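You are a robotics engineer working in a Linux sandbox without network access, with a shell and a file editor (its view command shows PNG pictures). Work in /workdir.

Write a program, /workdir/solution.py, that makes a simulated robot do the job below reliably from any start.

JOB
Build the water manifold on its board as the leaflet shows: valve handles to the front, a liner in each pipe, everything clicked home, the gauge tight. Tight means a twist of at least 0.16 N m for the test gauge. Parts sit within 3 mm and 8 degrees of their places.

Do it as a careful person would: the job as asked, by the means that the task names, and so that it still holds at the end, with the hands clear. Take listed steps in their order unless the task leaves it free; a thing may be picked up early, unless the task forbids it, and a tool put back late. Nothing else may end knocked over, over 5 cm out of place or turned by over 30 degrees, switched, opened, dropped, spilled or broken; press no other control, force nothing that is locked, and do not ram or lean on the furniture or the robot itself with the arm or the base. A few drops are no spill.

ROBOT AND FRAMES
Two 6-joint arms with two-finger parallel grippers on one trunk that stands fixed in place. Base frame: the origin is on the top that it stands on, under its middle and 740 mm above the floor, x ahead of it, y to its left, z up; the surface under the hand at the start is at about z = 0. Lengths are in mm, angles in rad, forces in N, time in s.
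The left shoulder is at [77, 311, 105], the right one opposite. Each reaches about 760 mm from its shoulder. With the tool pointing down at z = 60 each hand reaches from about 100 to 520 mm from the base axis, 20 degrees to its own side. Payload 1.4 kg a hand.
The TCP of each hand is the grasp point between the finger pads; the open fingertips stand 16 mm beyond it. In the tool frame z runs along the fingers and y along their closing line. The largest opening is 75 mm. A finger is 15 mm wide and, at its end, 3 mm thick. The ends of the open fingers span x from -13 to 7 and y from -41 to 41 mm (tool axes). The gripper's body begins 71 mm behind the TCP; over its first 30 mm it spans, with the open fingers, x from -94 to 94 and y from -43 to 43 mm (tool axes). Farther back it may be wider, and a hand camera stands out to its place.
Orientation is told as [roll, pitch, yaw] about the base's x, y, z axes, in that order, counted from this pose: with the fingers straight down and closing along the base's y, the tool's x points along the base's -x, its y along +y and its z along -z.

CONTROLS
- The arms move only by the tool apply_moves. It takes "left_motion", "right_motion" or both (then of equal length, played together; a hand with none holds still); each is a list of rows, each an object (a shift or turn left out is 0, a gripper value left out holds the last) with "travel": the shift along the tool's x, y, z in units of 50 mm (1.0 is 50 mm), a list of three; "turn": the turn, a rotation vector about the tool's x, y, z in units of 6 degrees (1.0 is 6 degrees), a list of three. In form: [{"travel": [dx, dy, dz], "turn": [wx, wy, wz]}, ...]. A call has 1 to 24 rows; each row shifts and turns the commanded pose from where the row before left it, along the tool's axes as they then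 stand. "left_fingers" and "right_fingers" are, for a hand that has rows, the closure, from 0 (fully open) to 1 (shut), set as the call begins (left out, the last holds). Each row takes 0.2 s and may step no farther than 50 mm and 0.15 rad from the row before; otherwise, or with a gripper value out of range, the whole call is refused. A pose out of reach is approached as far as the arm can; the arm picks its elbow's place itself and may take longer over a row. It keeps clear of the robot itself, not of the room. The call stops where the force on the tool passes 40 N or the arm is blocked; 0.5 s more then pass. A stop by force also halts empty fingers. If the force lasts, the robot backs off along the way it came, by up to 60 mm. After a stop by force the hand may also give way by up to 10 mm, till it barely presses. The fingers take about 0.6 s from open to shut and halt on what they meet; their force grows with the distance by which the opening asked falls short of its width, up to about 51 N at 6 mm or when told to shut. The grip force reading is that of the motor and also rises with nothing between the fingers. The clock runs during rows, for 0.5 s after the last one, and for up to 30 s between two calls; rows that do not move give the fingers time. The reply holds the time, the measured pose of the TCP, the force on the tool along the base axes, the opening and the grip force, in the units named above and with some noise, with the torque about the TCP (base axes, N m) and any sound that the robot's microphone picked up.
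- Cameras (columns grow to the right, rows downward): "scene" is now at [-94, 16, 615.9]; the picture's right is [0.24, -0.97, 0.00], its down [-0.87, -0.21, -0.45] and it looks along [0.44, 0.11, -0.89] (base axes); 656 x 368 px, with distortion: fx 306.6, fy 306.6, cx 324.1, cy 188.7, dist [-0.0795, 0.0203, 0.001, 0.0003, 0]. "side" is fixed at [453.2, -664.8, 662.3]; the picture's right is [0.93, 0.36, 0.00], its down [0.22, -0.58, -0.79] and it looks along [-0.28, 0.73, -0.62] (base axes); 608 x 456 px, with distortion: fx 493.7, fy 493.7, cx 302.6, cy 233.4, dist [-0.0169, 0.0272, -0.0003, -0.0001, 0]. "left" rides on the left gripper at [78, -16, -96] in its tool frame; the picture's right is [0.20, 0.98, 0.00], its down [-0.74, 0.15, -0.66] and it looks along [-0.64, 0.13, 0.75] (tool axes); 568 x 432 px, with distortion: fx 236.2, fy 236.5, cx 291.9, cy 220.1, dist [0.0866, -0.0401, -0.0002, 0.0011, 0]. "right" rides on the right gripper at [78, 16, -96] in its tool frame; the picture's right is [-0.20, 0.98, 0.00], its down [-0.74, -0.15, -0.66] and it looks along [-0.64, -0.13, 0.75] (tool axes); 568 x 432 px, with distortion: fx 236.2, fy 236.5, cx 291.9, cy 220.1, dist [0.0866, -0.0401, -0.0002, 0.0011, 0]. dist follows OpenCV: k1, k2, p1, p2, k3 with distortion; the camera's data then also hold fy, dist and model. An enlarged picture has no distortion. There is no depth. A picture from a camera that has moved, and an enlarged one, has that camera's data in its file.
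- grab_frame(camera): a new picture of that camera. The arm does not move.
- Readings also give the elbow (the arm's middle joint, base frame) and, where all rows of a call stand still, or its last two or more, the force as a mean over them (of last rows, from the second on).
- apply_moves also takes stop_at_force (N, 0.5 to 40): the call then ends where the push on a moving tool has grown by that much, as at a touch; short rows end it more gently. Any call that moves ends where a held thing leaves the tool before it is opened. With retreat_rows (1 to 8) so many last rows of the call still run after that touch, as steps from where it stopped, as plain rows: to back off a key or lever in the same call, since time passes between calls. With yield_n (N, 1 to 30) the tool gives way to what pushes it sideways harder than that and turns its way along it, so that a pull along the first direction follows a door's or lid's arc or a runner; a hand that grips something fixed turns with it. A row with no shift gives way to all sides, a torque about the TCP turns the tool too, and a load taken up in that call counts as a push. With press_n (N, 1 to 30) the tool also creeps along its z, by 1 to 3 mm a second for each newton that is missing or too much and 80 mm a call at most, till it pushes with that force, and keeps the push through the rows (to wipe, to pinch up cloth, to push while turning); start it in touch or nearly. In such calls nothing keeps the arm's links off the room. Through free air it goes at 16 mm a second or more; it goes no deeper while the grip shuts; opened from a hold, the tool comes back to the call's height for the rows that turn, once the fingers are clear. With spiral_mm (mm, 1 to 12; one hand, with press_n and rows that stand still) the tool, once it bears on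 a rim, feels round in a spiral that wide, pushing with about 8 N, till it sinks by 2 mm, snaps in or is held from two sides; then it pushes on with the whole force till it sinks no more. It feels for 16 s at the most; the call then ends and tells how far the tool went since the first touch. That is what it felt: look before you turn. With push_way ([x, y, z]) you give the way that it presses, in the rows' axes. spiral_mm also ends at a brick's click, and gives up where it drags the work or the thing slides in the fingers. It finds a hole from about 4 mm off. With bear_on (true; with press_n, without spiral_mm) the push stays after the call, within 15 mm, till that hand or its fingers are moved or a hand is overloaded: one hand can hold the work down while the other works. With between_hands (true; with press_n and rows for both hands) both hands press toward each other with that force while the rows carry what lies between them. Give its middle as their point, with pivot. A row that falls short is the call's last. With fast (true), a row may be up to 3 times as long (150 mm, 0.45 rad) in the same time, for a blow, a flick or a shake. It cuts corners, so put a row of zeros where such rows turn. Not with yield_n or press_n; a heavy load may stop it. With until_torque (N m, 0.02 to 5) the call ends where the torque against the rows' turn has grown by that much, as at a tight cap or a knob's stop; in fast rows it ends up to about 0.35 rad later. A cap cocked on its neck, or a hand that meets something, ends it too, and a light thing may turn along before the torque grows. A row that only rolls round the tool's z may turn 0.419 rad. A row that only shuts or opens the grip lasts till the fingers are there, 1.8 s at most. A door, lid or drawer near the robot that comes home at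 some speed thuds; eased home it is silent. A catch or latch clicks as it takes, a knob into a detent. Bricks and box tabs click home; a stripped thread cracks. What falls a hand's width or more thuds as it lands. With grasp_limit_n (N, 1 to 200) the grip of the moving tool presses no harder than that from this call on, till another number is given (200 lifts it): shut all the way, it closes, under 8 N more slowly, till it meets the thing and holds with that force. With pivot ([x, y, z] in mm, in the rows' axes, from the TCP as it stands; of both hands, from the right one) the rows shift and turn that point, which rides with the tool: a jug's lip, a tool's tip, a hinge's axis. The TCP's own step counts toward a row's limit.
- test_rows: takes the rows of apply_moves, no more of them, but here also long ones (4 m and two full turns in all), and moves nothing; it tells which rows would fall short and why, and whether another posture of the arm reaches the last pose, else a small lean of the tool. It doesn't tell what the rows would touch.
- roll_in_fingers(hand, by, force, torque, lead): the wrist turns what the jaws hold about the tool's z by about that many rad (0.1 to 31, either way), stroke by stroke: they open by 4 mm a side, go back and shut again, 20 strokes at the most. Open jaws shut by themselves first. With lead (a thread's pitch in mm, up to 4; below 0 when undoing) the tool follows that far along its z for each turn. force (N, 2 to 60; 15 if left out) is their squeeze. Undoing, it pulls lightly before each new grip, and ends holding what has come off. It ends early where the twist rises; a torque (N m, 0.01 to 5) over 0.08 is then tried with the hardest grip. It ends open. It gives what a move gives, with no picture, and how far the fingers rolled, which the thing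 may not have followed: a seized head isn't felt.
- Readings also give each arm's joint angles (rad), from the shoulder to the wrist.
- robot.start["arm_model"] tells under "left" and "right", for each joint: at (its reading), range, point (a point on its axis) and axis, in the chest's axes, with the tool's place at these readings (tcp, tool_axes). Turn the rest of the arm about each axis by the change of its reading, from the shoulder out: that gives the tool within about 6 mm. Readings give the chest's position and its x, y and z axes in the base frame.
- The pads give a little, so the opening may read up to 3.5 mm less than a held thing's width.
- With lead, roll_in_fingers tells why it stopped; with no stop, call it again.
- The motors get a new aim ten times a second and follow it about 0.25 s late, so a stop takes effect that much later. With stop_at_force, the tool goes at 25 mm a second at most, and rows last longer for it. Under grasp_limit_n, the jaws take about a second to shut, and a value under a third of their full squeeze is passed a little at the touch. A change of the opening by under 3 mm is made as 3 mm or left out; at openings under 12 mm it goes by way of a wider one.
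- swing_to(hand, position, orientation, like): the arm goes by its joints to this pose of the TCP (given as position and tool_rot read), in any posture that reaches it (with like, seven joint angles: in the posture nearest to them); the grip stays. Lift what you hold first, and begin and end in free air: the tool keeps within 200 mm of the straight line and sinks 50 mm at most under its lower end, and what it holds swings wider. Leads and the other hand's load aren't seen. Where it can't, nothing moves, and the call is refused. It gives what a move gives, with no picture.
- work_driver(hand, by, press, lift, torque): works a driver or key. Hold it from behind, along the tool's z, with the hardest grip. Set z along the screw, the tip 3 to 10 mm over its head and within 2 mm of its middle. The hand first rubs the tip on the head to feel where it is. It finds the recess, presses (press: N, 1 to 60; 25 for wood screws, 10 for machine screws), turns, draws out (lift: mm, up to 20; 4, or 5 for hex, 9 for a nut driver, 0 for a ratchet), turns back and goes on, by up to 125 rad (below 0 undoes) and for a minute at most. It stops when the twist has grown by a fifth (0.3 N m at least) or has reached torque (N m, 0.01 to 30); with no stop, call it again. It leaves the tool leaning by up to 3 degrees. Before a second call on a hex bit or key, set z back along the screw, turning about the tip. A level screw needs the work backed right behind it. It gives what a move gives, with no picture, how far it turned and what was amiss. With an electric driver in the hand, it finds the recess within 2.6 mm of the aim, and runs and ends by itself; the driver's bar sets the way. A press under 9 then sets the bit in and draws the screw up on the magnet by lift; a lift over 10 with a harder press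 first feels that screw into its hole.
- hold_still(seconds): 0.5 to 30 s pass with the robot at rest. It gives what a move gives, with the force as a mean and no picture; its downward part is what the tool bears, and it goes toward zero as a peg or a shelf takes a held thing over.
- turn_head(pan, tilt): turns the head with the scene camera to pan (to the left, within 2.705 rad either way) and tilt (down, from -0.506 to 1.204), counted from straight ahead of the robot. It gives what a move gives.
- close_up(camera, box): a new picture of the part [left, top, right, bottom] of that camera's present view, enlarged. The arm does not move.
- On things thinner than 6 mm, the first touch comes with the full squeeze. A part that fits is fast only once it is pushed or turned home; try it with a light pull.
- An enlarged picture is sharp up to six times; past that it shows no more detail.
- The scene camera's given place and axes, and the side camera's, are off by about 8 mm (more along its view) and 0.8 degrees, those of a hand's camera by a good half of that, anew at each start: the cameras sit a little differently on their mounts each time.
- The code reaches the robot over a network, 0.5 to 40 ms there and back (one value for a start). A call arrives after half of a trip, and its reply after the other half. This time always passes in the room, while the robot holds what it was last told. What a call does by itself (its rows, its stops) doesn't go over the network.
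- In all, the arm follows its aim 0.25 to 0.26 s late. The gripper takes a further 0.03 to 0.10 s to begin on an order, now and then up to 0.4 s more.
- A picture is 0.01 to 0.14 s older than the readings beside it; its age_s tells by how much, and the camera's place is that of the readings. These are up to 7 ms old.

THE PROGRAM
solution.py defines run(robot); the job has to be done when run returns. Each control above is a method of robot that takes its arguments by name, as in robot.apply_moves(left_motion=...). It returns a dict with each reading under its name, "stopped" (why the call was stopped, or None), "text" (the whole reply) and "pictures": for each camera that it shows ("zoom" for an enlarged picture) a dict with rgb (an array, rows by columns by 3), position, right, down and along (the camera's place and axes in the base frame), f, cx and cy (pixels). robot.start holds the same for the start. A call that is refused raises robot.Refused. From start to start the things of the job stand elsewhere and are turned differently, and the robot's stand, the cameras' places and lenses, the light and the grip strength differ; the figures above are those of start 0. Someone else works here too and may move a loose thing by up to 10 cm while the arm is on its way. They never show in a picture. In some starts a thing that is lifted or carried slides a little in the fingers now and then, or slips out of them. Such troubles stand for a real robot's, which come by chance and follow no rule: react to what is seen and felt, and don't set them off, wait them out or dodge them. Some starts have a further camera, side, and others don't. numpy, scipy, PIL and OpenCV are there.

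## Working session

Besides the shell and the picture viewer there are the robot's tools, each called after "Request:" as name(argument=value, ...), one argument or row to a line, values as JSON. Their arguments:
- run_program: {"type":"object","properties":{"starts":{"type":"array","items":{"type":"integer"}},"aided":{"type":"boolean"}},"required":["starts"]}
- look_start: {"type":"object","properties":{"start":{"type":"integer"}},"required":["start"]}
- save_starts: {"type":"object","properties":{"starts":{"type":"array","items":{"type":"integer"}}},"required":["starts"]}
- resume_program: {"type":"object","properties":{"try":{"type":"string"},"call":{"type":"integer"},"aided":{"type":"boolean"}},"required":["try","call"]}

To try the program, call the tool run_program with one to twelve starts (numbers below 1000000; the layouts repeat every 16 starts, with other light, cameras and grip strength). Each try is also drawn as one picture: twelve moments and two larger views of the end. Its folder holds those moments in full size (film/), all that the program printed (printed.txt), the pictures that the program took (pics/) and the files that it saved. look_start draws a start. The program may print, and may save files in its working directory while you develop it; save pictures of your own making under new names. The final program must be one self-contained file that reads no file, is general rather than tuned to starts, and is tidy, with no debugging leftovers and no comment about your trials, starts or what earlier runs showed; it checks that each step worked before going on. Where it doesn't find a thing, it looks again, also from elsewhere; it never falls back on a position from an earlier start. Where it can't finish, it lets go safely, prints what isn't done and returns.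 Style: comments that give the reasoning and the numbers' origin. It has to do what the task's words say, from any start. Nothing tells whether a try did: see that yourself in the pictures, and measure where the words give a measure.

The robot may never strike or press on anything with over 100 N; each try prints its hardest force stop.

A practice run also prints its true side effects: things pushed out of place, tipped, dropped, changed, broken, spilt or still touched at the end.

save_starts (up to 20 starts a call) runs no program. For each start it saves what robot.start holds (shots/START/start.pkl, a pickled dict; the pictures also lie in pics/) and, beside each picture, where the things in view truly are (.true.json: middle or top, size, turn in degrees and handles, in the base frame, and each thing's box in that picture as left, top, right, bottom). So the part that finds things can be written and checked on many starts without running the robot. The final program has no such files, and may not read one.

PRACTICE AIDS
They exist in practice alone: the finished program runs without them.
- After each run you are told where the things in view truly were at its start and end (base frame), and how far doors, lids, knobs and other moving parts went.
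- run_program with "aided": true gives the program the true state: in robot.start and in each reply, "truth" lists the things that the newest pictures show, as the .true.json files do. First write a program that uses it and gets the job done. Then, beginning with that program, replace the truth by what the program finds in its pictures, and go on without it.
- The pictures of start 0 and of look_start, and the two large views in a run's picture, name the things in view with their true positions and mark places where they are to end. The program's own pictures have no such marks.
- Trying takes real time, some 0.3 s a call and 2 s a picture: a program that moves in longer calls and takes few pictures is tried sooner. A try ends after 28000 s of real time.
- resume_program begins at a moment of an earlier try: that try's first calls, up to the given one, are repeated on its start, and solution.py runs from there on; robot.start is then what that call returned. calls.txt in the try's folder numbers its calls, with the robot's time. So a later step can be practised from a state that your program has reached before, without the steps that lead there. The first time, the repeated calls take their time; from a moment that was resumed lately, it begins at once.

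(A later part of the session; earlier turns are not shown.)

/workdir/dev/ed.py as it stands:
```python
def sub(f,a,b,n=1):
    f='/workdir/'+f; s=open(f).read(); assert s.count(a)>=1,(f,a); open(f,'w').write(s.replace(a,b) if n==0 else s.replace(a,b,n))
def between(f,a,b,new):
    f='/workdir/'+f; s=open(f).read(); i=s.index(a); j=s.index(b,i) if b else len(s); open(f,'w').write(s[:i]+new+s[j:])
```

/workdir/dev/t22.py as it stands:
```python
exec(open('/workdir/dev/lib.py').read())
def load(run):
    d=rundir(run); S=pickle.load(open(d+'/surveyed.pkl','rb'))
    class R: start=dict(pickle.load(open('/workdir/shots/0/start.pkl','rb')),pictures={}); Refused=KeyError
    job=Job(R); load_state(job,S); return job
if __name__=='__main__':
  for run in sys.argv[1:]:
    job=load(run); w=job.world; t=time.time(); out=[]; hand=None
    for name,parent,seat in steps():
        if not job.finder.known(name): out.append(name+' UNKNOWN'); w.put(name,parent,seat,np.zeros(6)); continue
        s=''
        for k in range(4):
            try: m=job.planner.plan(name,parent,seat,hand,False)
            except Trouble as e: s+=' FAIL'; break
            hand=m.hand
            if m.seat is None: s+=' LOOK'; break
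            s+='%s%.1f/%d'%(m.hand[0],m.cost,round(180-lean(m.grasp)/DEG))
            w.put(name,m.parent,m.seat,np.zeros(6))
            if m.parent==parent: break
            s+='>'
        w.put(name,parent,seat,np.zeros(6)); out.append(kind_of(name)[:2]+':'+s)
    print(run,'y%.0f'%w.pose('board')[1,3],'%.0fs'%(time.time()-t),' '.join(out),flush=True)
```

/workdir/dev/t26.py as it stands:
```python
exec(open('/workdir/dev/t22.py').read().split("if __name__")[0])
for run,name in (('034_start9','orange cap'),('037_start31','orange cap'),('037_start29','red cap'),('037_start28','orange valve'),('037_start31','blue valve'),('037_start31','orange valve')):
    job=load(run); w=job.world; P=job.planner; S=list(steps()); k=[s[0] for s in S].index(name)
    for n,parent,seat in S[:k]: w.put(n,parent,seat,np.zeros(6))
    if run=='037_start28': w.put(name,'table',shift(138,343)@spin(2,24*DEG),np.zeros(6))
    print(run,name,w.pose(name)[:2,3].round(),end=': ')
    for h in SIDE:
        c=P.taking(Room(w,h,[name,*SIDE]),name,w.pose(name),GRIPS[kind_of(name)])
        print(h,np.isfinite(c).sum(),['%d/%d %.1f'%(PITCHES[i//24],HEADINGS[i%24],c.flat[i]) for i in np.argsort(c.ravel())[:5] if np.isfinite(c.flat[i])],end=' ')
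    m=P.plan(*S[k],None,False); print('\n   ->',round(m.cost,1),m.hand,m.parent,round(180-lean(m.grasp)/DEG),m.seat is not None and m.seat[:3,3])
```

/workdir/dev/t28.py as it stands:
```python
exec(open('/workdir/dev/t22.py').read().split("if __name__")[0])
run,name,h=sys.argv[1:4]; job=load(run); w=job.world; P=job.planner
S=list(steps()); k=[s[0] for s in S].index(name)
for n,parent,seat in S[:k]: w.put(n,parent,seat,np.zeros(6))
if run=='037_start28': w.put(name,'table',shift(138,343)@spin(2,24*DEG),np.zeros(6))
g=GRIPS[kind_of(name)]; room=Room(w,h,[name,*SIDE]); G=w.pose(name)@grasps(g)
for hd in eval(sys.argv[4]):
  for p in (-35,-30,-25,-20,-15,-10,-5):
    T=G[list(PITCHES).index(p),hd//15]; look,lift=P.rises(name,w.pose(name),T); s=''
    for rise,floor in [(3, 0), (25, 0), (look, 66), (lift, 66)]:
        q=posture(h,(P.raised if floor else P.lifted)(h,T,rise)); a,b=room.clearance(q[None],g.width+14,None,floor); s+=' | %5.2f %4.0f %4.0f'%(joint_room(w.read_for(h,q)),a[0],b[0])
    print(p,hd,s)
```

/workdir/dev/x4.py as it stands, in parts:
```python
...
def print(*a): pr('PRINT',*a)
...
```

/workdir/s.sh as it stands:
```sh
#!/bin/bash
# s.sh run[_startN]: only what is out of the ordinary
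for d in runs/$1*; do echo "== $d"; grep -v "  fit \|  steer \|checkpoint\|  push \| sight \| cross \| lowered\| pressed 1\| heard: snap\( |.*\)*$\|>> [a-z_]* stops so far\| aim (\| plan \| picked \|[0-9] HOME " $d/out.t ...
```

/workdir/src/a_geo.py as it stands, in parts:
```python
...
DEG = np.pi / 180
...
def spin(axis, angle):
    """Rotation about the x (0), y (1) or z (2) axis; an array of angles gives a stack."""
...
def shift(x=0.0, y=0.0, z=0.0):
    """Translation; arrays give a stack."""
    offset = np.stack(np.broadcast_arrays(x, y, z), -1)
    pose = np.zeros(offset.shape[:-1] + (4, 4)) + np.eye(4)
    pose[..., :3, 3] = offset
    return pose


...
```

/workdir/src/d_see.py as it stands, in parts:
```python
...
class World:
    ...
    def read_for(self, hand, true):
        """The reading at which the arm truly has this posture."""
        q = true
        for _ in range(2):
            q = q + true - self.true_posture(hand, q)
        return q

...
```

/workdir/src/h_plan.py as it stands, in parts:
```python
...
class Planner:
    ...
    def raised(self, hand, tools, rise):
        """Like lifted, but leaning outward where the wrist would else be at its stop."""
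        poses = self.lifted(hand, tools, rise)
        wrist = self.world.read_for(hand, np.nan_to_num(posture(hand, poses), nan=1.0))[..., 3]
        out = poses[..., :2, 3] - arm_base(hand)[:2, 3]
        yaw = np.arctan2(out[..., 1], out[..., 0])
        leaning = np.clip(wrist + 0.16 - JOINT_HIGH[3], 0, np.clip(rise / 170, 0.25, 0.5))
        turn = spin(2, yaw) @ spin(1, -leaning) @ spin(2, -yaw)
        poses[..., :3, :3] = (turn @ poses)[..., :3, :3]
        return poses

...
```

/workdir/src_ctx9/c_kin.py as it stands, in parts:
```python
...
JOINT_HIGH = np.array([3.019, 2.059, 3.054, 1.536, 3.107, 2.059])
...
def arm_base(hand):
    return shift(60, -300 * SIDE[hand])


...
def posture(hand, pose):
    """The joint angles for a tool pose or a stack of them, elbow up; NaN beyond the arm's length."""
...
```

```bash
cd /workdir; export OMP_NUM_THREADS=1; python3 dev/t28.py 037_start28 'orange valve' left 30,45; python3 - <<'E'
exec(open('/workdir/dev/lib.py').read())
for l in (0,.1,.2,.3,.4):
    T=arm_base('left')@shift(104,0,135)@spin(1,-l)@spin(2,25*DEG)@spin(1,np.pi+25*DEG); print(l,posture('left',T))
E
```

```text
-35 30  |  0.18   28   17 |  0.08   28   17 |  0.05   14   17 | -0.05   28   20
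-30 30  |  0.20   28   14 |  0.11   28   19 |  0.07   15   18 | -0.03   28   21
-25 30  |  0.23   28   10 |  0.13   28   19 |  0.09   15   19 | -0.01   28   22
-20 30  |  0.25   28    6 |  0.16   28   19 |  0.11   15   20 |  0.01   28   23
-15 30  |  0.27   28    3 |  0.18   28   17 |  0.13   15   21 |  0.03   28   24
-10 30  |  0.29   28    0 |  0.21   28   13 |  0.15   15   22 |  0.05   28   25
-5 30  |  0.31   28   -1 |  0.23   28    9 |  0.17   16   21 |  0.07   28   26
-35 45  |  0.19   28   19 |  0.09   28   15 |  0.06   14   13 | -0.06   28   17
-30 45  |  0.21   28   17 |  0.11   28   16 |  0.08   14   14 | -0.04   28   17
-25 45  |  0.23   28   15 |  0.14   28   15 |  0.09   14   15 | -0.02   28   18
-20 45  |  0.26   28   12 |  0.16   28   13 |  0.11   15   16 |  0.01   28   19
-15 45  |  0.27   28    9 |  0.18   28   12 |  0.13   15   16 |  0.03   28   20
-10 45  |  0.29   28    6 |  0.20   28   10 |  0.14   15   15 |  0.05   28   20
-5 45  |  0.30   28    2 |  0.22   28    9 |  0.16   16   14 |  0.07   28   21
0 [-0.225 -0.115  2.056  1.628  1.482  0.192]
0.1 [-0.24  -0.197  2.078  1.594  1.466  0.169]
0.2 [-0.259 -0.28   2.101  1.56   1.448  0.144]
0.3 [-0.283 -0.365  2.127  1.526  1.426  0.116]
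0.4 [-0.312 -0.45   2.155  1.492  1.4    0.083]
```

```bash
cd /workdir; export OMP_NUM_THREADS=1; python3 - <<'E'
exec(open('/workdir/dev/ed.py').read())
sub('src/h_plan.py',"""        leaning = np.clip(wrist + 0.16 - JOINT_HIGH[3], 0, np.clip(rise / 170, 0.25, 0.5))
""","""        # Near the shoulder, only a third of a lean goes to the wrist.
        leaning = np.clip(3 * (wrist + 0.07 - JOINT_HIGH[3]), 0, np.clip(rise / 170, 0.25, 0.5))
""")
E
timeout 200 python3 dev/t26.py; timeout 350 python3 dev/t22.py 037_start27 037_start28 037_start29 037_start31 037_start30 034_start1 034_start2
```

```text
034_start9 orange cap [ 133. -246.]: left 0 [] right 3 ['-5/0 1.2', '-30/330 3.2', '-25/330 3.5'] 
   -> 7.2 right orange pipe 30 [ 0.   0.  63.3]
037_start31 orange cap [ 132. -290.]: left 0 [] right 3 ['-30/315 1.8', '-35/315 1.8', '-25/315 2.7'] 
   -> 5.7 right orange pipe 30 [ 0.   0.  63.3]
037_start29 red cap [ 133. -261.]: left 0 [] right 10 ['-20/345 1.0', '-25/345 1.0', '-30/345 1.1', '-15/345 1.1', '-35/345 1.2'] 
   -> 8.1 right table 20 [ 160. -100.    0.]
037_start28 orange valve [138. 343.]: left 2 ['-25/30 1.3', '-20/30 1.6'] right 0 [] 
   -> 4.7 left bar 20 [   0. -116.   31.]
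037_start31 blue valve [133. 245.]: left 8 ['-15/330 1.0', '-10/330 1.0', '-20/330 1.1', '-5/330 1.1', '-25/330 1.3'] right 0 [] 
   -> 7.1 left table 5 [ 140. -100.    0.]
037_start31 orange valve [146. 301.]: left 5 ['-20/15 1.2', '-25/15 1.2', '-15/15 1.4', '-25/0 1.6', '-10/15 2.2'] right 0 [] 
   -> 8.1 left table 15 [140. 100.   0.]
037_start27 y141 5s ba:l1.7/0 cl:l1.1/0 cl:l1.6/5 ga:l0.5/0 va:l0.6/5 va:l0.8/5 va:l0.6/0 va:l0.8/0 pi:l3.2/40 pi:r2.9/30 pi:r1.1/25 pi:r0.9/20 li:l2.5/20 li:l2.1/25 li:l2.6/30 li:r2.5/20 ca:l4.9/45 ca:l2.9/30 ca:l1.5/15 ca:l2.0/20
037_start28 y144 8s ba:l1.7/0 cl:l0.9/0 cl:l1.2/0 ga:l0.5/0 va:l0.5/5 va:l0.9/0 va:l0.8/0 va:l11.3/30>l0.9/5 pi:l3.2/40 pi:r2.9/30 pi:r1.1/25 pi:r0.9/20 li:l2.5/20 li:l2.1/25 li:l2.6/30 li:r2.5/20 ca:l3.3/30 ca:l1.5/15 ca:l2.0/25 ca:l2.0/20
037_start29 y138 7s ba:l1.8/0 cl:l1.8/10 cl:l1.1/0 ga:l0.4/0 va:l0.5/5 va:l0.9/5 va:l0.6/5 va:l0.8/0 pi:l3.2/40 pi:r2.9/30 pi:r1.0/20 pi:r0.8/15 li:l2.5/20 li:l2.1/25 li:l2.7/30 li:r2.5/20 ca:r7.3/20>l2.4/15 ca:l1.8/25 ca:l1.8/20 ca:l3.9/25
037_start31 y-52 12s ba:r1.7/0 cl:l2.0/5 cl:l6.2/0>r1.8/0 ga:l1.1/0 va:l0.4/5 va:l6.3/5>l1.3/10 va:l1.5/15 va:l7.3/15>r1.8/5 pi:r1.2/15 pi:r1.0/15 pi:r0.6/10 pi:r0.7/10 li:r1.7/20 li:r1.7/20 li:r1.6/15 li:r1.7/20 ca:r1.6/20 ca:r1.7/15 ca:r1.6/15 ca:r4.9/30
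037_start30 y-153 7s ba:r1.7/0 cl:l1.9/0 cl:l6.5/0>r1.9/0 ga:l1.4/0 va:l1.3/15 va:l4.8/45 va:r1.8/5 va:r0.9/5 pi:r1.0/15 pi:r0.9/15 pi:r0.7/15 pi:r0.7/15 li:r1.6/20 li:r1.7/20 li:r1.8/20 li:r1.9/20 ca:r1.9/15 ca:r1.9/15 ca:r1.8/20 ca:r1.9/20
034_start1 y146 5s ba:l1.8/0 cl:l1.3/5 cl:l1.1/0 ga:l0.6/0 va:l0.6/5 va:l0.8/0 va:l0.7/0 va:l0.8/0 pi:l3.3/40 pi:r3.2/35 pi:r1.2/25 pi:r0.9/20 li:l2.5/20 li:l2.1/25 li:l2.6/30 li:r2.6/20 ca:l5.1/45 ca:l2.8/30 ca:l2.6/30 ca:l1.7/20
034_start2 y188 5s ba:l1.8/0 cl:l2.1/0 cl:l1.1/0 ga:l0.7/0 va:l0.4/5 va:l1.0/0 va:l0.9/0 va:l1.1/0 pi:l2.0/30 pi:r3.9/40 pi:r1.7/30 pi:r0.9/20 li:l2.5/20 li:l1.7/20 li:l2.0/20 li:l2.6/30 ca:l3.6/40 ca:l1.6/15 ca:l2.4/30 ca:l1.7/15
```

```bash
cd /workdir; export OMP_NUM_THREADS=1; python3 - <<'E'
exec(open('/workdir/dev/ed.py').read())
sub('src/h_plan.py',"""        wrist = self.world.read_for(hand, np.nan_to_num(posture(hand, poses), nan=1.0))[..., 3]
""","""        beyond = self.world.read_for(hand, np.nan_to_num(posture(hand, poses), nan=1.0))[..., 3] - JOINT_HIGH[3]
""")
sub('src/h_plan.py',"np.clip(3 * (wrist + 0.07 - JOINT_HIGH[3]), 0,","np.clip(np.maximum(beyond + 0.16, 3 * beyond + 0.21), 0,")
E
timeout 200 python3 dev/t22.py 037_start28; ./mk.sh x4; rm -rf src_ctx10; cp -r src src_ctx10
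```

```text
037_start28 y144 9s ba:l1.7/0 cl:l0.9/0 cl:l1.2/0 ga:l0.5/0 va:l0.4/0 va:l0.8/0 va:l0.8/0 va:l11.1/30>l0.7/5 pi:l3.2/40 pi:r2.9/30 pi:r1.1/25 pi:r0.7/20 li:l2.5/20 li:l2.1/25 li:l2.6/30 li:r2.5/20 ca:l3.3/30 ca:l1.5/15 ca:l2.0/25 ca:l1.9/20
```

Request:
run_program(
  starts=[31,28,29,25],
  aided=true,
)

```text
start 31: the program ran to its end; ended at 1110 s after 834 calls; force stops 0; side effects: none; picture: runs/039_start31/film.png
truly, at the start (base frame, mm): brass manifold bar middle [368.0, -61.0, 26.0], turned -82.0 degrees; pipe liner middle [285.0, -327.0, 18.0], turned -90.0 degrees; pipe liner middle [285.0, -369.0, 18.0], turned -90.0 degrees; pipe liner middle [285.0, -411.0, 18.0], turned -90.0 degrees; pipe liner middle [285.0, -453.0, 18.0], turned -90.0 degrees; saddle clamp middle [441.0, 279.0, 9.0], turned -90.0 degrees; saddle clamp middle [376.0, 217.0, 9.0], turned -106.0 degrees; test gauge middle [390.0, 365.0, 31.0], turned -90.0 degrees; red ball valve middle [271.0, 307.0, 33.0], turned -69.0 degrees; blue ball valve middle [131.0, 240.0, 33.0], turned -65.0 degrees; white ball valve middle [323.0, 160.0, 33.0], turned -82.0 degrees; orange ball valve middle [143.0, 296.0, 33.0], turned -67.0 degrees; red pipe length middle [360.0, -369.0, 48.0], turned -90.0 degrees; blue pipe length middle [360.0, -453.0, 48.0], turned -90.0 degrees; white pipe length middle [360.0, -327.0, 48.0], turned -90.0 degrees; orange pipe length middle [360.0, -411.0, 48.0], turned -90.0 degrees
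truly, at the end (base frame, mm): brass manifold bar middle [255.0, -55.0, 56.0], turned -90.0 degrees; pipe liner middle [255.0, -3.0, 182.0], turned -30.0 degrees; pipe liner middle [255.0, -59.0, 182.0], turned -29.0 degrees; pipe liner middle [254.0, -115.0, 182.0], turned -14.0 degrees; pipe liner middle [255.0, -171.0, 182.0], turned -13.0 degrees; saddle clamp middle [255.0, 108.0, 65.0], turned -90.0 degrees; saddle clamp middle [255.0, -218.0, 65.0], turned 90.0 degrees; test gauge middle [255.0, 57.0, 81.0], turned -165.0 degrees; red ball valve middle [249.0, -3.0, 94.0], turned -89.0 degrees; blue ball valve middle [249.0, -59.0, 94.0], turned -89.0 degrees; white ball valve middle [249.0, -115.0, 94.0], turned -89.0 degrees; orange ball valve middle [249.0, -171.0, 94.0], turned -89.0 degrees; red pipe length middle [255.0, -3.0, 148.0], turned 60.0 degrees; blue pipe length middle [255.0, -59.0, 148.0], turned 31.0 degrees; white pipe length middle [254.0, -115.0, 148.0], turned -44.0 degrees; orange pipe length middle [255.0, -171.0, 148.0], turned -44.0 degrees

start 28: the program ran to its end; ended at 1017 s after 779 calls; force stops 0; side effects: none; picture: runs/039_start28/film.png
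truly, at the start (base frame, mm): brass manifold bar middle [386.0, 179.0, 26.0], turned -86.0 degrees; pipe liner middle [285.0, -127.0, 18.0], turned -90.0 degrees; pipe liner middle [285.0, -169.0, 18.0], turned -90.0 degrees; pipe liner middle [285.0, -211.0, 18.0], turned -90.0 degrees; pipe liner middle [285.0, -253.0, 18.0], turned -90.0 degrees; saddle clamp middle [264.0, 443.0, 9.0], turned -81.0 degrees; saddle clamp middle [380.0, 391.0, 9.0], turned -79.0 degrees; test gauge middle [390.0, 565.0, 31.0], turned -90.0 degrees; red ball valve middle [317.0, 542.0, 33.0], turned -87.0 degrees; blue ball valve middle [155.0, 575.0, 33.0], turned -97.0 degrees; white ball valve middle [283.0, 371.0, 33.0], turned -102.0 degrees; orange ball valve middle [138.0, 343.0, 33.0], turned -66.0 degrees; red pipe length middle [360.0, -169.0, 48.0], turned -90.0 degrees; blue pipe length middle [360.0, -253.0, 48.0], turned -90.0 degrees; white pipe length middle [360.0, -127.0, 48.0], turned -90.0 degrees; orange pipe length middle [360.0, -211.0, 48.0], turned -90.0 degrees
truly, at the end (base frame, mm): brass manifold bar middle [255.0, 145.0, 56.0], turned -90.0 degrees; pipe liner middle [255.0, 197.0, 182.0], turned -63.0 degrees; pipe liner middle [255.0, 141.0, 182.0], turned -75.0 degrees; pipe liner middle [255.0, 85.0, 182.0], turned -44.0 degrees; pipe liner middle [254.0, 28.0, 182.0], turned -45.0 degrees; saddle clamp middle [255.0, -18.0, 65.0], turned -90.0 degrees; saddle clamp middle [255.0, 308.0, 65.0], turned -90.0 degrees; test gauge middle [255.0, 257.0, 81.0], turned -87.0 degrees; red ball valve middle [249.0, 197.0, 94.0], turned -90.0 degrees; blue ball valve middle [249.0, 141.0, 94.0], turned -90.0 degrees; white ball valve middle [249.0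, 85.0, 94.0], turned -89.0 degrees; orange ball valve middle [249.0, 29.0, 94.0], turned -91.0 degrees; red pipe length middle [255.0, 197.0, 148.0], turned -45.0 degrees; blue pipe length middle [255.0, 141.0, 148.0], turned -44.0 degrees; white pipe length middle [255.0, 85.0, 148.0], turned -59.0 degrees; orange pipe length middle [255.0, 29.0, 148.0], turned -45.0 degrees

start 29: the program ran to its end; ended at 1315 s after 547 calls; force stops 0; side effects: pm valve white is still touched; picture: runs/039_start29/film.png
truly, at the start (base frame, mm): brass manifold bar middle [398.0, 96.0, 26.0], turned -94.0 degrees; pipe liner middle [285.0, -127.0, 18.0], turned -90.0 degrees; pipe liner middle [285.0, -169.0, 18.0], turned -90.0 degrees; pipe liner middle [285.0, -211.0, 18.0], turned -90.0 degrees; pipe liner middle [285.0, -253.0, 18.0], turned -90.0 degrees; saddle clamp middle [242.0, 529.0, 9.0], turned -79.0 degrees; saddle clamp middle [365.0, 454.0, 9.0], turned -69.0 degrees; test gauge middle [390.0, 565.0, 31.0], turned -90.0 degrees; red ball valve middle [310.0, 529.0, 33.0], turned -78.0 degrees; blue ball valve middle [195.0, 419.0, 33.0], turned -122.0 degrees; white ball valve middle [371.0, 347.0, 33.0], turned -77.0 degrees; orange ball valve middle [289.0, 401.0, 33.0], turned -117.0 degrees; red pipe length middle [360.0, -169.0, 48.0], turned -90.0 degrees; blue pipe length middle [360.0, -253.0, 48.0], turned -90.0 degrees; white pipe length middle [360.0, -127.0, 48.0], turned -90.0 degrees; orange pipe length middle [360.0, -211.0, 48.0], turned -90.0 degrees
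truly, at the end (base frame, mm): brass manifold bar middle [255.0, 145.0, 56.0], turned -90.0 degrees; pipe liner middle [285.0, -127.0, 18.0], turned -90.0 degrees; pipe liner middle [285.0, -169.0, 18.0], turned -90.0 degrees; pipe liner middle [285.0, -211.0, 18.0], turned -90.0 degrees; pipe liner middle [285.0, -253.0, 18.0], turned -90.0 degrees; saddle clamp middle [255.0, 308.0, 65.0], turned -90.0 degrees; saddle clamp middle [255.0, -18.0, 65.0], turned -90.0 degrees; test gauge middle [255.0, 257.0, 81.0], turned 179.0 degrees; red ball valve middle [249.0, 197.0, 94.0], turned -90.0 degrees; blue ball valve middle [249.0, 141.0, 94.0], turned -90.0 degrees; white ball valve middle [-337.0, -788.0, 310.0], turned 52.0 degrees; orange ball valve middle [289.0, 401.0, 33.0], turned -117.0 degrees; red pipe length middle [360.0, -169.0, 48.0], turned -90.0 degrees; blue pipe length middle [360.0, -253.0, 48.0], turned -90.0 degrees; white pipe length middle [360.0, -127.0, 48.0], turned -90.0 degrees; orange pipe length middle [360.0, -211.0, 48.0], turned -90.0 degrees

start 25: the program ran to its end; ended at 1140 s after 856 calls; force stops 0; side effects: none; picture: runs/039_start25/film.png
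truly, at the start (base frame, mm): brass manifold bar middle [350.0, -65.0, 26.0], turned -97.0 degrees; pipe liner middle [285.0, -327.0, 18.0], turned -90.0 degrees; pipe liner middle [285.0, -369.0, 18.0], turned -90.0 degrees; pipe liner middle [285.0, -411.0, 18.0], turned -90.0 degrees; pipe liner middle [285.0, -453.0, 18.0], turned -90.0 degrees; saddle clamp middle [278.0, 261.0, 9.0], turned -107.0 degrees; saddle clamp middle [371.0, 218.0, 9.0], turned -89.0 degrees; test gauge middle [390.0, 365.0, 31.0], turned -90.0 degrees; red ball valve middle [281.0, 346.0, 33.0], turned -106.0 degrees; blue ball valve middle [210.0, 360.0, 33.0], turned -50.0 degrees; white ball valve middle [327.0, 159.0, 33.0], turned -87.0 degrees; orange ball valve middle [166.0, 263.0, 33.0], turned -62.0 degrees; red pipe length middle [360.0, -369.0, 48.0], turned -90.0 degrees; blue pipe length middle [360.0, -453.0, 48.0], turned -90.0 degrees; white pipe length middle [360.0, -327.0, 48.0], turned -90.0 degrees; orange pipe length middle [360.0, -411.0, 48.0], turned -90.0 degrees
truly, at the end (base frame, mm): brass manifold bar middle [255.0, -55.0, 56.0], turned -90.0 degrees; pipe liner middle [255.0, -2.0, 182.0], turned -14.0 degrees; pipe liner middle [255.0, -59.0, 182.0], turned -32.0 degrees; pipe liner middle [255.0, -114.0, 182.0], turned -15.0 degrees; pipe liner middle [255.0, -170.0, 182.0], turned -31.0 degrees; saddle clamp middle [255.0, 108.0, 65.0], turned -90.0 degrees; saddle clamp middle [255.0, -218.0, 65.0], turned 90.0 degrees; test gauge middle [255.0, 57.0, 81.0], turned -165.0 degrees; red ball valve middle [249.0, -2.0, 94.0], turned -90.0 degrees; blue ball valve middle [249.0, -59.0, 94.0], turned -90.0 degrees; white ball valve middle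 [249.0, -115.0, 94.0], turned -89.0 degrees; orange ball valve middle [249.0, -171.0, 94.0], turned -90.0 degrees; red pipe length middle [255.0, -3.0, 148.0], turned 60.0 degrees; blue pipe length middle [255.0, -59.0, 148.0], turned 16.0 degrees; white pipe length middle [255.0, -115.0, 148.0], turned -59.0 degrees; orange pipe length middle [255.0, -171.0, 148.0], turned -45.0 degrees
```

```bash
cd /workdir; ./s.sh 039 150 30
```

```text
== runs/039_start25
693 942 >> apply_moves right hand out of reach, approached as far as the arm can: row 4 (row 4: the arm would meet the robot's body; short by 5 mm and
694 943 >> apply_moves right hand out of reach, approached as far as the arm can: row 1 (row 1: the arm would meet the robot's body; short by 5 mm and
695 944 >> apply_moves right hand out of reach, approached as far as the arm can: row 2 (row 2: the arm would meet the robot's body; short by 5 mm and
696 945 >> apply_moves right hand out of reach, approached as far as the arm can: row 2 (row 2: the arm would meet the robot's body; short by 6 mm and
697 946 >> apply_moves right hand out of reach, approached as far as the arm can: row 4 (row 4: the arm would meet the robot's body; short by 4 mm and
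698 948 PRINT Trying again: the fingers did not close on the blue cap.
739 995 >> apply_moves right hand out of reach, approached as far as the arm can: row 4 (row 4: the arm would meet the robot's body; short by 5 mm and
740 996 >> apply_moves right hand out of reach, approached as far as the arm can: row 1 (row 1: the arm would meet the robot's body; short by 8 mm and
      2 741 997 >> apply_moves right hand out of reach, approached as far as the arm can: row 2 (row 2: the arm would meet the robot's body; short by 6 mm and
744 999 >> apply_moves right hand out of reach, approached as far as the arm can: row 1 (row 1: the arm would meet the robot's body; short by 6 mm and
744 999 PRINT Trying again: the fingers did not close on the white cap.
791 1055 >> apply_moves right hand out of reach, approached as far as the arm can: row 1 (row 1: the arm would meet the robot's body; short by 15 mm a
792 1056 >> apply_moves right hand out of reach, approached as far as the arm can: row 1 (row 1: joint 4 at its end (1 is at the shoulder); short by 3
793 1056 >> apply_moves right hand out of reach, approached as far as the arm can: row 1 (row 1: joint 4 at its end (1 is at the shoulder); short by 1
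794 1057 >> apply_moves right hand out of reach, approached as far as the arm can: row 1 (row 1: joint 4 at its end (1 is at the shoulder); short by 4
      2 795 1058 >> apply_moves right hand out of reach, approached as far as the arm can: row 1 (row 1: joint 4 at its end (1 is at the shoulder); short by 3
796 1059 PRINT Trying again: the fingers did not close on the orange cap.
798 1060 >> apply_moves right hand out of reach, approached as far as the arm can: row 1 (row 1: joint 4 at its end (1 is at the shoulder); short by 2
804 1069 >> apply_moves right hand out of reach, approached as far as the arm can: row 1 (row 1: the arm would meet the robot's body; short by 19 mm a
806 1073 >> apply_moves right hand out of reach, approached as far as the arm can: row 3 (row 3: the arm would meet the robot's body; short by 4 mm an
807 1074 >> apply_moves right hand out of reach, approached as far as the arm can: row 2 (row 2: the arm would meet the robot's body; short by 8 mm an
808 1075 >> apply_moves right hand out of reach, approached as far as the arm can: row 3 (row 3: the arm would meet the robot's body; short by 4 mm an
809 1076 >> apply_moves right hand out of reach, approached as far as the arm can: row 2 (row 2: the arm would meet the robot's body; short by 3 mm an
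809 1076 PRINT Trying again: the fingers did not close on the orange cap.
856 1140 PRINT The manifold is built.
856 1140 END cpu 135
== runs/039_start28
339 491 NOT HOME red pipe off [0. -0.2 1.6 -8.5 5. -0. ] 
779 1016 PRINT The manifold is built.
779 1016 END cpu 113
== runs/039_start29
283 432 >> apply_moves stopped in row 4 (left hand): the held thing left the tool; the commanded pose is now the measured one
283 432 PRINT Trying again: the white valve slipped out of the fingers.
298 455 looked again white valve ('table', array([399.44, 270.04, 14.87, -1.01, -1.6 , 1.81]), '
339 562 looked again white valve ('table', array([374.83, 251.3 , 13.4 , 0.38, -2.14, 2.15]), '
352 648 >> apply_moves right hand out of reach, approached as far as the arm can: row 14 (row 14: the arm is stretched; short by 29 mm and 0.07 rad)
353 649 >> apply_moves right hand out of reach, approached as far as the arm can: row 1 (row 1: the arm is stretched; short by 37 mm and 0.087 rad)
360 649 looked again white valve ('table', array([480.6 , -19.57, 34.72, 1.45, -0.21, 0.25]), '
373 698 looked again white valve ('table', array([461.83, 246.53, 19.27, -0.82, -1.15, -1.19]), '
385 754 looked again white valve ('table', array([330.48, 203.67, 1.46, 0.9 , 0.58, 2.01]), '
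396 822 PRINT Trying again: the white valve cannot be made out.
405 855 PRINT Trying again: no grasp takes the white valve to its place.
427 928 looked again white valve ('table', array([523.18, 78.45, 58.97, -0.87, -0.47, 1.09]), '
440 985 looked again white valve ('table', array([448.76, 170.28, 42.53, 1.31, -1.22, 1.29]), '
453 1043 looked again white valve ('table', array([539.02, -16.22, 80.62, 0.81, -0.42, -0.89]), '
467 1101 looked again white valve ('table', array([493.17, 259.87, 61.41, -1.25, 0.93, 1.6 ]), '
479 1154 looked again white valve ('table', array([324.41, 199.01, 10.17, 0.99, 0.5 , 2.21]), '
483 1182 PRINT Trying again: no grasp takes the white valve to its place.
      9 507 1256 PRINT Trying again: the white valve or its seat cannot be made out.
540 1294 PRINT Stopping: the white valve could not be fitted.
543 1296 PRINT While clearing up: the white valve or its seat cannot be made out.
547 1315 PRINT Not fitted: white valve, orange valve, red pipe, blue pipe, white pipe, orange pipe, red liner, blue liner, white liner, orange liner, 
547 1315 END cpu 875
== runs/039_start31
384 614 >> apply_moves stopped in row 4 (right hand): the held thing left the tool; the commanded pose is now the measured one
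384 614 PRINT Trying again: the orange valve slipped out of the fingers.
834 1110 PRINT The manifold is built.
834 1110 END cpu 131
```

```bash
cd /workdir; grep -v "  fit \|  push \|checkpoint" runs/039_start25/out.txt | awk '$1>=665' | sed 's/true@.*//; s/out of reach, approached as far as the arm can//; s/  */ /g' | cut -c1-190 | grep -v " sight \| cross \|lowered\|pressed" | head -60
```

```text
683 930 >> apply_moves heard: snap
689 935 HOME red cap off [-0.3 -1. -0. -5.3 2. -0. ] 
689 935 plan blue cap right 1.47 pitch 15 blue pipe 
691 940 plan blue cap right 1.18 pitch 15 blue pipe 
693 942 >> apply_moves right hand : row 4 (row 4: the arm would meet the robot's body; short by 5.0 mm and 0.0 rad)
694 943 >> apply_moves right hand : row 1 (row 1: the arm would meet the robot's body; short by 5.0 mm and 0.0 rad)
695 944 >> apply_moves right hand : row 2 (row 2: the arm would meet the robot's body; short by 5.0 mm and 0.0 rad)
696 945 >> apply_moves right hand : row 2 (row 2: the arm would meet the robot's body; short by 6.0 mm and 0.0 rad)
697 946 >> apply_moves right hand : row 4 (row 4: the arm would meet the robot's body; short by 4.0 mm and 0.0 rad)
698 948 PRINT Trying again: the fingers did not close on the blue cap.
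702 952 plan blue cap right 1.82 pitch 15 blue pipe 
706 955 plan blue cap right 2.05 pitch 15 blue pipe 
713 964 picked blue cap width 23.8 hold [-0. -0.2 -1.8 -0.1 -1. 0. ]
729 982 >> apply_moves heard: snap
735 987 HOME blue cap off [ 0.3 -0.8 0.4 1.5 -3.9 0. ] 
735 987 plan white cap right 1.15 pitch 15 white pipe 
737 992 plan white cap right 1.16 pitch 15 white pipe 
739 995 >> apply_moves right hand : row 4 (row 4: the arm would meet the robot's body; short by 5.0 mm and 0.0 rad)
740 996 >> apply_moves right hand : row 1 (row 1: the arm would meet the robot's body; short by 8.0 mm and 0.0 rad)
741 997 >> apply_moves right hand : row 2 (row 2: the arm would meet the robot's body; short by 6.0 mm and 0.0 rad)
743 999 >> apply_moves right hand : row 2 (row 2: the arm would meet the robot's body; short by 6.0 mm and 0.017 rad)
744 999 >> apply_moves right hand : row 1 (row 1: the arm would meet the robot's body; short by 6.0 mm and 0.017 rad)
744 999 PRINT Trying again: the fingers did not close on the white cap.
747 1003 plan white cap right 1.81 pitch 15 white pipe 
751 1006 plan white cap right 1.88 pitch 15 white pipe 
762 1020 picked white cap width 23.8 hold [ 0.4 -0.5 -4.7 -0.9 -0.6 -0. ]
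781 1041 >> apply_moves heard: snap
787 1046 HOME white cap off [ 0.3 -0.2 1.7 -1.1 -1. 0. ] 
787 1046 plan orange cap right 5.68 pitch 30 orange pipe 
789 1050 plan orange cap right 7.74 pitch 35 orange pipe 
791 1055 >> apply_moves right hand : row 1 (row 1: the arm would meet the robot's body; short by 15.0 mm and 0.035 rad)
792 1056 >> apply_moves right hand : row 1 (row 1: joint 4 at its end (1 is at the shoulder); short by 31.0 mm and 0.052 rad)
793 1056 >> apply_moves right hand : row 1 (row 1: joint 4 at its end (1 is at the shoulder); short by 15.0 mm and 0.052 rad)
794 1057 >> apply_moves right hand : row 1 (row 1: joint 4 at its end (1 is at the shoulder); short by 44.0 mm and 0.035 rad)
795 1058 >> apply_moves right hand : row 1 (row 1: joint 4 at its end (1 is at the shoulder); short by 33.0 mm and 0.052 rad)
796 1059 >> apply_moves right hand : row 1 (row 1: joint 4 at its end (1 is at the shoulder); short by 39.0 mm and 0.07 rad)
796 1059 PRINT Trying again: the fingers did not close on the orange cap.
798 1060 >> apply_moves right hand : row 1 (row 1: joint 4 at its end (1 is at the shoulder); short by 21.0 mm and 0.07 rad)
798 1060 plan orange cap right 11.11 pitch 35 orange pipe 
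802 1064 plan orange cap right 10.92 pitch 35 orange pipe 
804 1069 >> apply_moves right hand : row 1 (row 1: the arm would meet the robot's body; short by 19.0 mm and 0.035 rad)
806 1073 >> apply_moves right hand : row 3 (row 3: the arm would meet the robot's body; short by 4.0 mm and 0.017 rad)
807 1074 >> apply_moves right hand : row 2 (row 2: the arm would meet the robot's body; short by 8.0 mm and 0.035 rad)
808 1075 >> apply_moves right hand : row 3 (row 3: the arm would meet the robot's body; short by 4.0 mm and 0.017 rad)
809 1076 >> apply_moves right hand : row 2 (row 2: the arm would meet the robot's body; short by 3.0 mm and 0.017 rad)
809 1076 PRINT Trying again: the fingers did not close on the orange cap.
814 1082 plan orange cap right 14.39 pitch 35 orange pipe 
818 1086 plan orange cap right 12.64 pitch 30 orange pipe 
825 1098 picked orange cap width 24.3 hold [ 0.2 0.2 1.4 -1.1 -1.3 0. ]
848 1124 >> apply_moves heard: snap
854 1130 HOME orange cap off [ 0.1 -0. -0.9 -1.8 1.4 -0. ] 
856 1140 PRINT The manifold is built.
856 1140 END cpu 135
```

```bash
cd /workdir; grep -v "  push \|checkpoint" runs/039_start29/out.txt | awk '$1>=268 && $1<=345' | sed 's/  */ /g; s/\.0\([], ]\)/\1/g' | cut -c1-200 | awk '{k=$1; c[k]++; if (c[k]<=3 || $3!="fit") print}' | head -70
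```

```text
271 410 fit left strain 2.4 board 62/90/96; bar 57/80/90; pipe rack 38/93/91; liner rack 25/72/90; gauge 100/91/96; first clamp 61/70/96; second clamp 100/86/83; red valve 100/75/87; blue valve 100/89
271 410 HOME blue valve off [ 0.4 0.3 -1. 4.8 5.9 5.4] true@271 [249, 141, 94] yaw -90 tilt 0 z [61, 127] est [248.8 136.4 93.4]
271 410 plan white valve left 0.45 pitch 5 bar true@271 [371, 347, 33] yaw -77 tilt 0 z [0, 66] est [371.4 342.3 32.9]
273 413 fit left strain 0.8 white valve 100/95/82; orange valve 100/78/84
273 413 fit left strain 0.2 white valve 100/71/78
273 413 fit left strain 0.3 white valve 100/69/84
273 413 plan white valve left 1.75 pitch 0 bar true@273 [371, 347, 33] yaw -77 tilt 0 z [0, 66] est [381.3 339.5 33. ]
275 418 fit left strain 3.2 board 23/87/50; bar 15/88/92; gauge 47/64/91; first clamp 100/75/90; white valve 100/71/48; orange valve 38/92/61
275 418 fit left strain 0.8 white valve 100/72/72
275 418 fit left strain 3.3 white valve 100/63/55
275 418 plan white valve left 1.48 pitch 5 bar true@275 [371, 347, 33] yaw -77 tilt 0 z [0, 66] est [371.8 340.3 33. ]
277 423 fit left strain 1.4 white valve 100/67/71; orange valve 75/85/93
277 423 fit left strain 1.2 white valve 100/76/72
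277 423 fit left strain 0.9 white valve 100/87/82
277 423 plan white valve left 0.47 pitch 5 bar true@277 [371, 347, 33] yaw -77 tilt 0 z [0, 66] est [370.9 342. 33. ]
283 432 >> apply_moves stopped in row 4 (left hand): the held thing left the tool; the commanded pose is now the measured one
283 432 PRINT Trying again: the white valve slipped out of the fingers.
285 433 plan white valve left 0.44 pitch 5 bar true@285 [381, 255, 12] yaw -53 tilt 90 z [-5, 29] est [370.9 342. 33. ]
288 435 fit left strain 1 white valve 100/7/74; orange valve 100/76/87
288 435 fit left strain 0.7 orange valve 100/77/87
288 435 fit left strain 1.2 white valve 100/6/76
289 435 fit left strain 3 white valve 96/52/59
289 435 fit left strain 2.8 white valve 94/56/63
289 435 fit left strain 2 white valve 96/54/59
292 455 fit scene strain 0.6 board 72/88/94
298 455 fit scene strain 7.3 board 72/90/97
298 455 fit scene strain 8 board 54/77/98
298 455 fit scene strain 0 
298 455 looked again white valve ('table', array([399.44, 270.04, 14.87, -1.01, -1.6 , 1.81]), 'true@298 [381, 255, 12] yaw -53 tilt 90 z [-5, 29] est [376.4 245.7 16.8]')
298 455 plan white valve left 0.05 pitch 89 table true@298 [381, 255, 12] yaw -53 tilt 90 z [-5, 29] est [376.4 245.7 16.8]
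301 485 fit left strain 2.2 white valve 100/63/78
301 485 fit left strain 1.4 white valve 91/34/46
301 485 fit left strain 1.1 white valve 96/26/75
302 485 fit left strain 2.2 white valve 70/37/85
302 485 fit left strain 3.2 white valve 100/34/66
302 485 fit left strain 1.8 white valve 75/21/65
302 485 plan white valve left 15.54 pitch 80 table true@302 [381, 255, 12] yaw -53 tilt 90 z [-5, 29] est [378.1 247.2 15.6]
304 497 fit left strain 3.8 board 15/91/47; bar 5/87/75; gauge 49/60/90; first clamp 44/61/95; white valve 100/71/87; orange valve 100/87/75
304 497 fit left strain 2.2 white valve 80/28/69
304 497 fit left strain 1.5 white valve 93/50/59
305 497 fit left strain 1.4 white valve 100/82/92
305 497 fit left strain 2.7 white valve 100/80/91
305 497 fit left strain 0.6 white valve 96/39/50
305 497 plan white valve left 15.52 pitch 85 table true@305 [381, 255, 12] yaw -53 tilt 90 z [-5, 29] est [379.9 246.8 13.5]
312 516 fit left strain 2.2 white valve 88/86/68
312 516 picked white valve width 38 hold [-0. 1.4 0.5 0.8 0.4 -1.1]
314 520 fit left strain 2.7 board 34/85/46; bar 56/71/68; gauge 95/91/97; first clamp 78/79/87; red valve 96/83/86; blue valve 100/89/74
314 520 fit left strain 1.1 white valve 88/82/72
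314 520 sight off [ 0.8 1.7 41.5 -36.9 30.2 -3.7] hold [ 0.2 1.5 0.2 0.8 0.3 -0.9] true@314 [379, 256, 77] yaw 80 tilt 27 z [41, 113] est [378.5 248.4 76.4]
321 528 lowered off [ 0.8 2.1 -0.9 -13.1 9.5 -0.7]
325 532 plan white valve left 0.02 pitch 24 table true@325 [384, 229, 12] yaw 6 tilt 90 z [-5, 29] est [378.8 247.9 35.2]
327 537 fit left strain 2.9 white valve 97/25/35
327 537 fit left strain 1.6 white valve 71/68/76
327 537 fit left strain 1.5 white valve 65/64/69
328 537 fit left strain 2.2 white valve 74/64/85
328 537 fit left strain 1.9 white valve 74/64/82
328 537 fit left strain 1.5 white valve 56/27/81
328 537 plan white valve left 6.82 pitch 50 bar true@328 [384, 229, 12] yaw 6 tilt 90 z [-5, 29] est [463.3 246.3 73. ]
330 550 fit left strain 2.3 white valve 100/42/88
330 550 fit left strain 0 
330 550 fit left strain 0 
333 562 fit scene strain 0.5 board 72/86/95
339 562 fit scene strain 6.5 board 72/88/97
339 562 fit scene strain 4.5 board 54/78/98
339 562 fit scene strain 1.9 white valve 26/42/16
339 562 looked again white valve ('table', array([374.83, 251.3 , 13.4 , 0.38, -2.14, 2.15]), 'true@339 [384, 229, 12] yaw 6 tilt 90 z [-5, 29] est [384.4 219.2 11.7]')
339 562 plan white valve left 0.05 pitch 91 table true@339 [384, 229, 12] yaw 6 tilt 90 z [-5, 29] est [384.4 219.2 11.7]
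342 597 fit left strain 2 white valve 98/79/66
342 597 fit left strain 1.9 white valve 85/43/83
342 597 fit left strain 1.6 white valve 66/47/84
```

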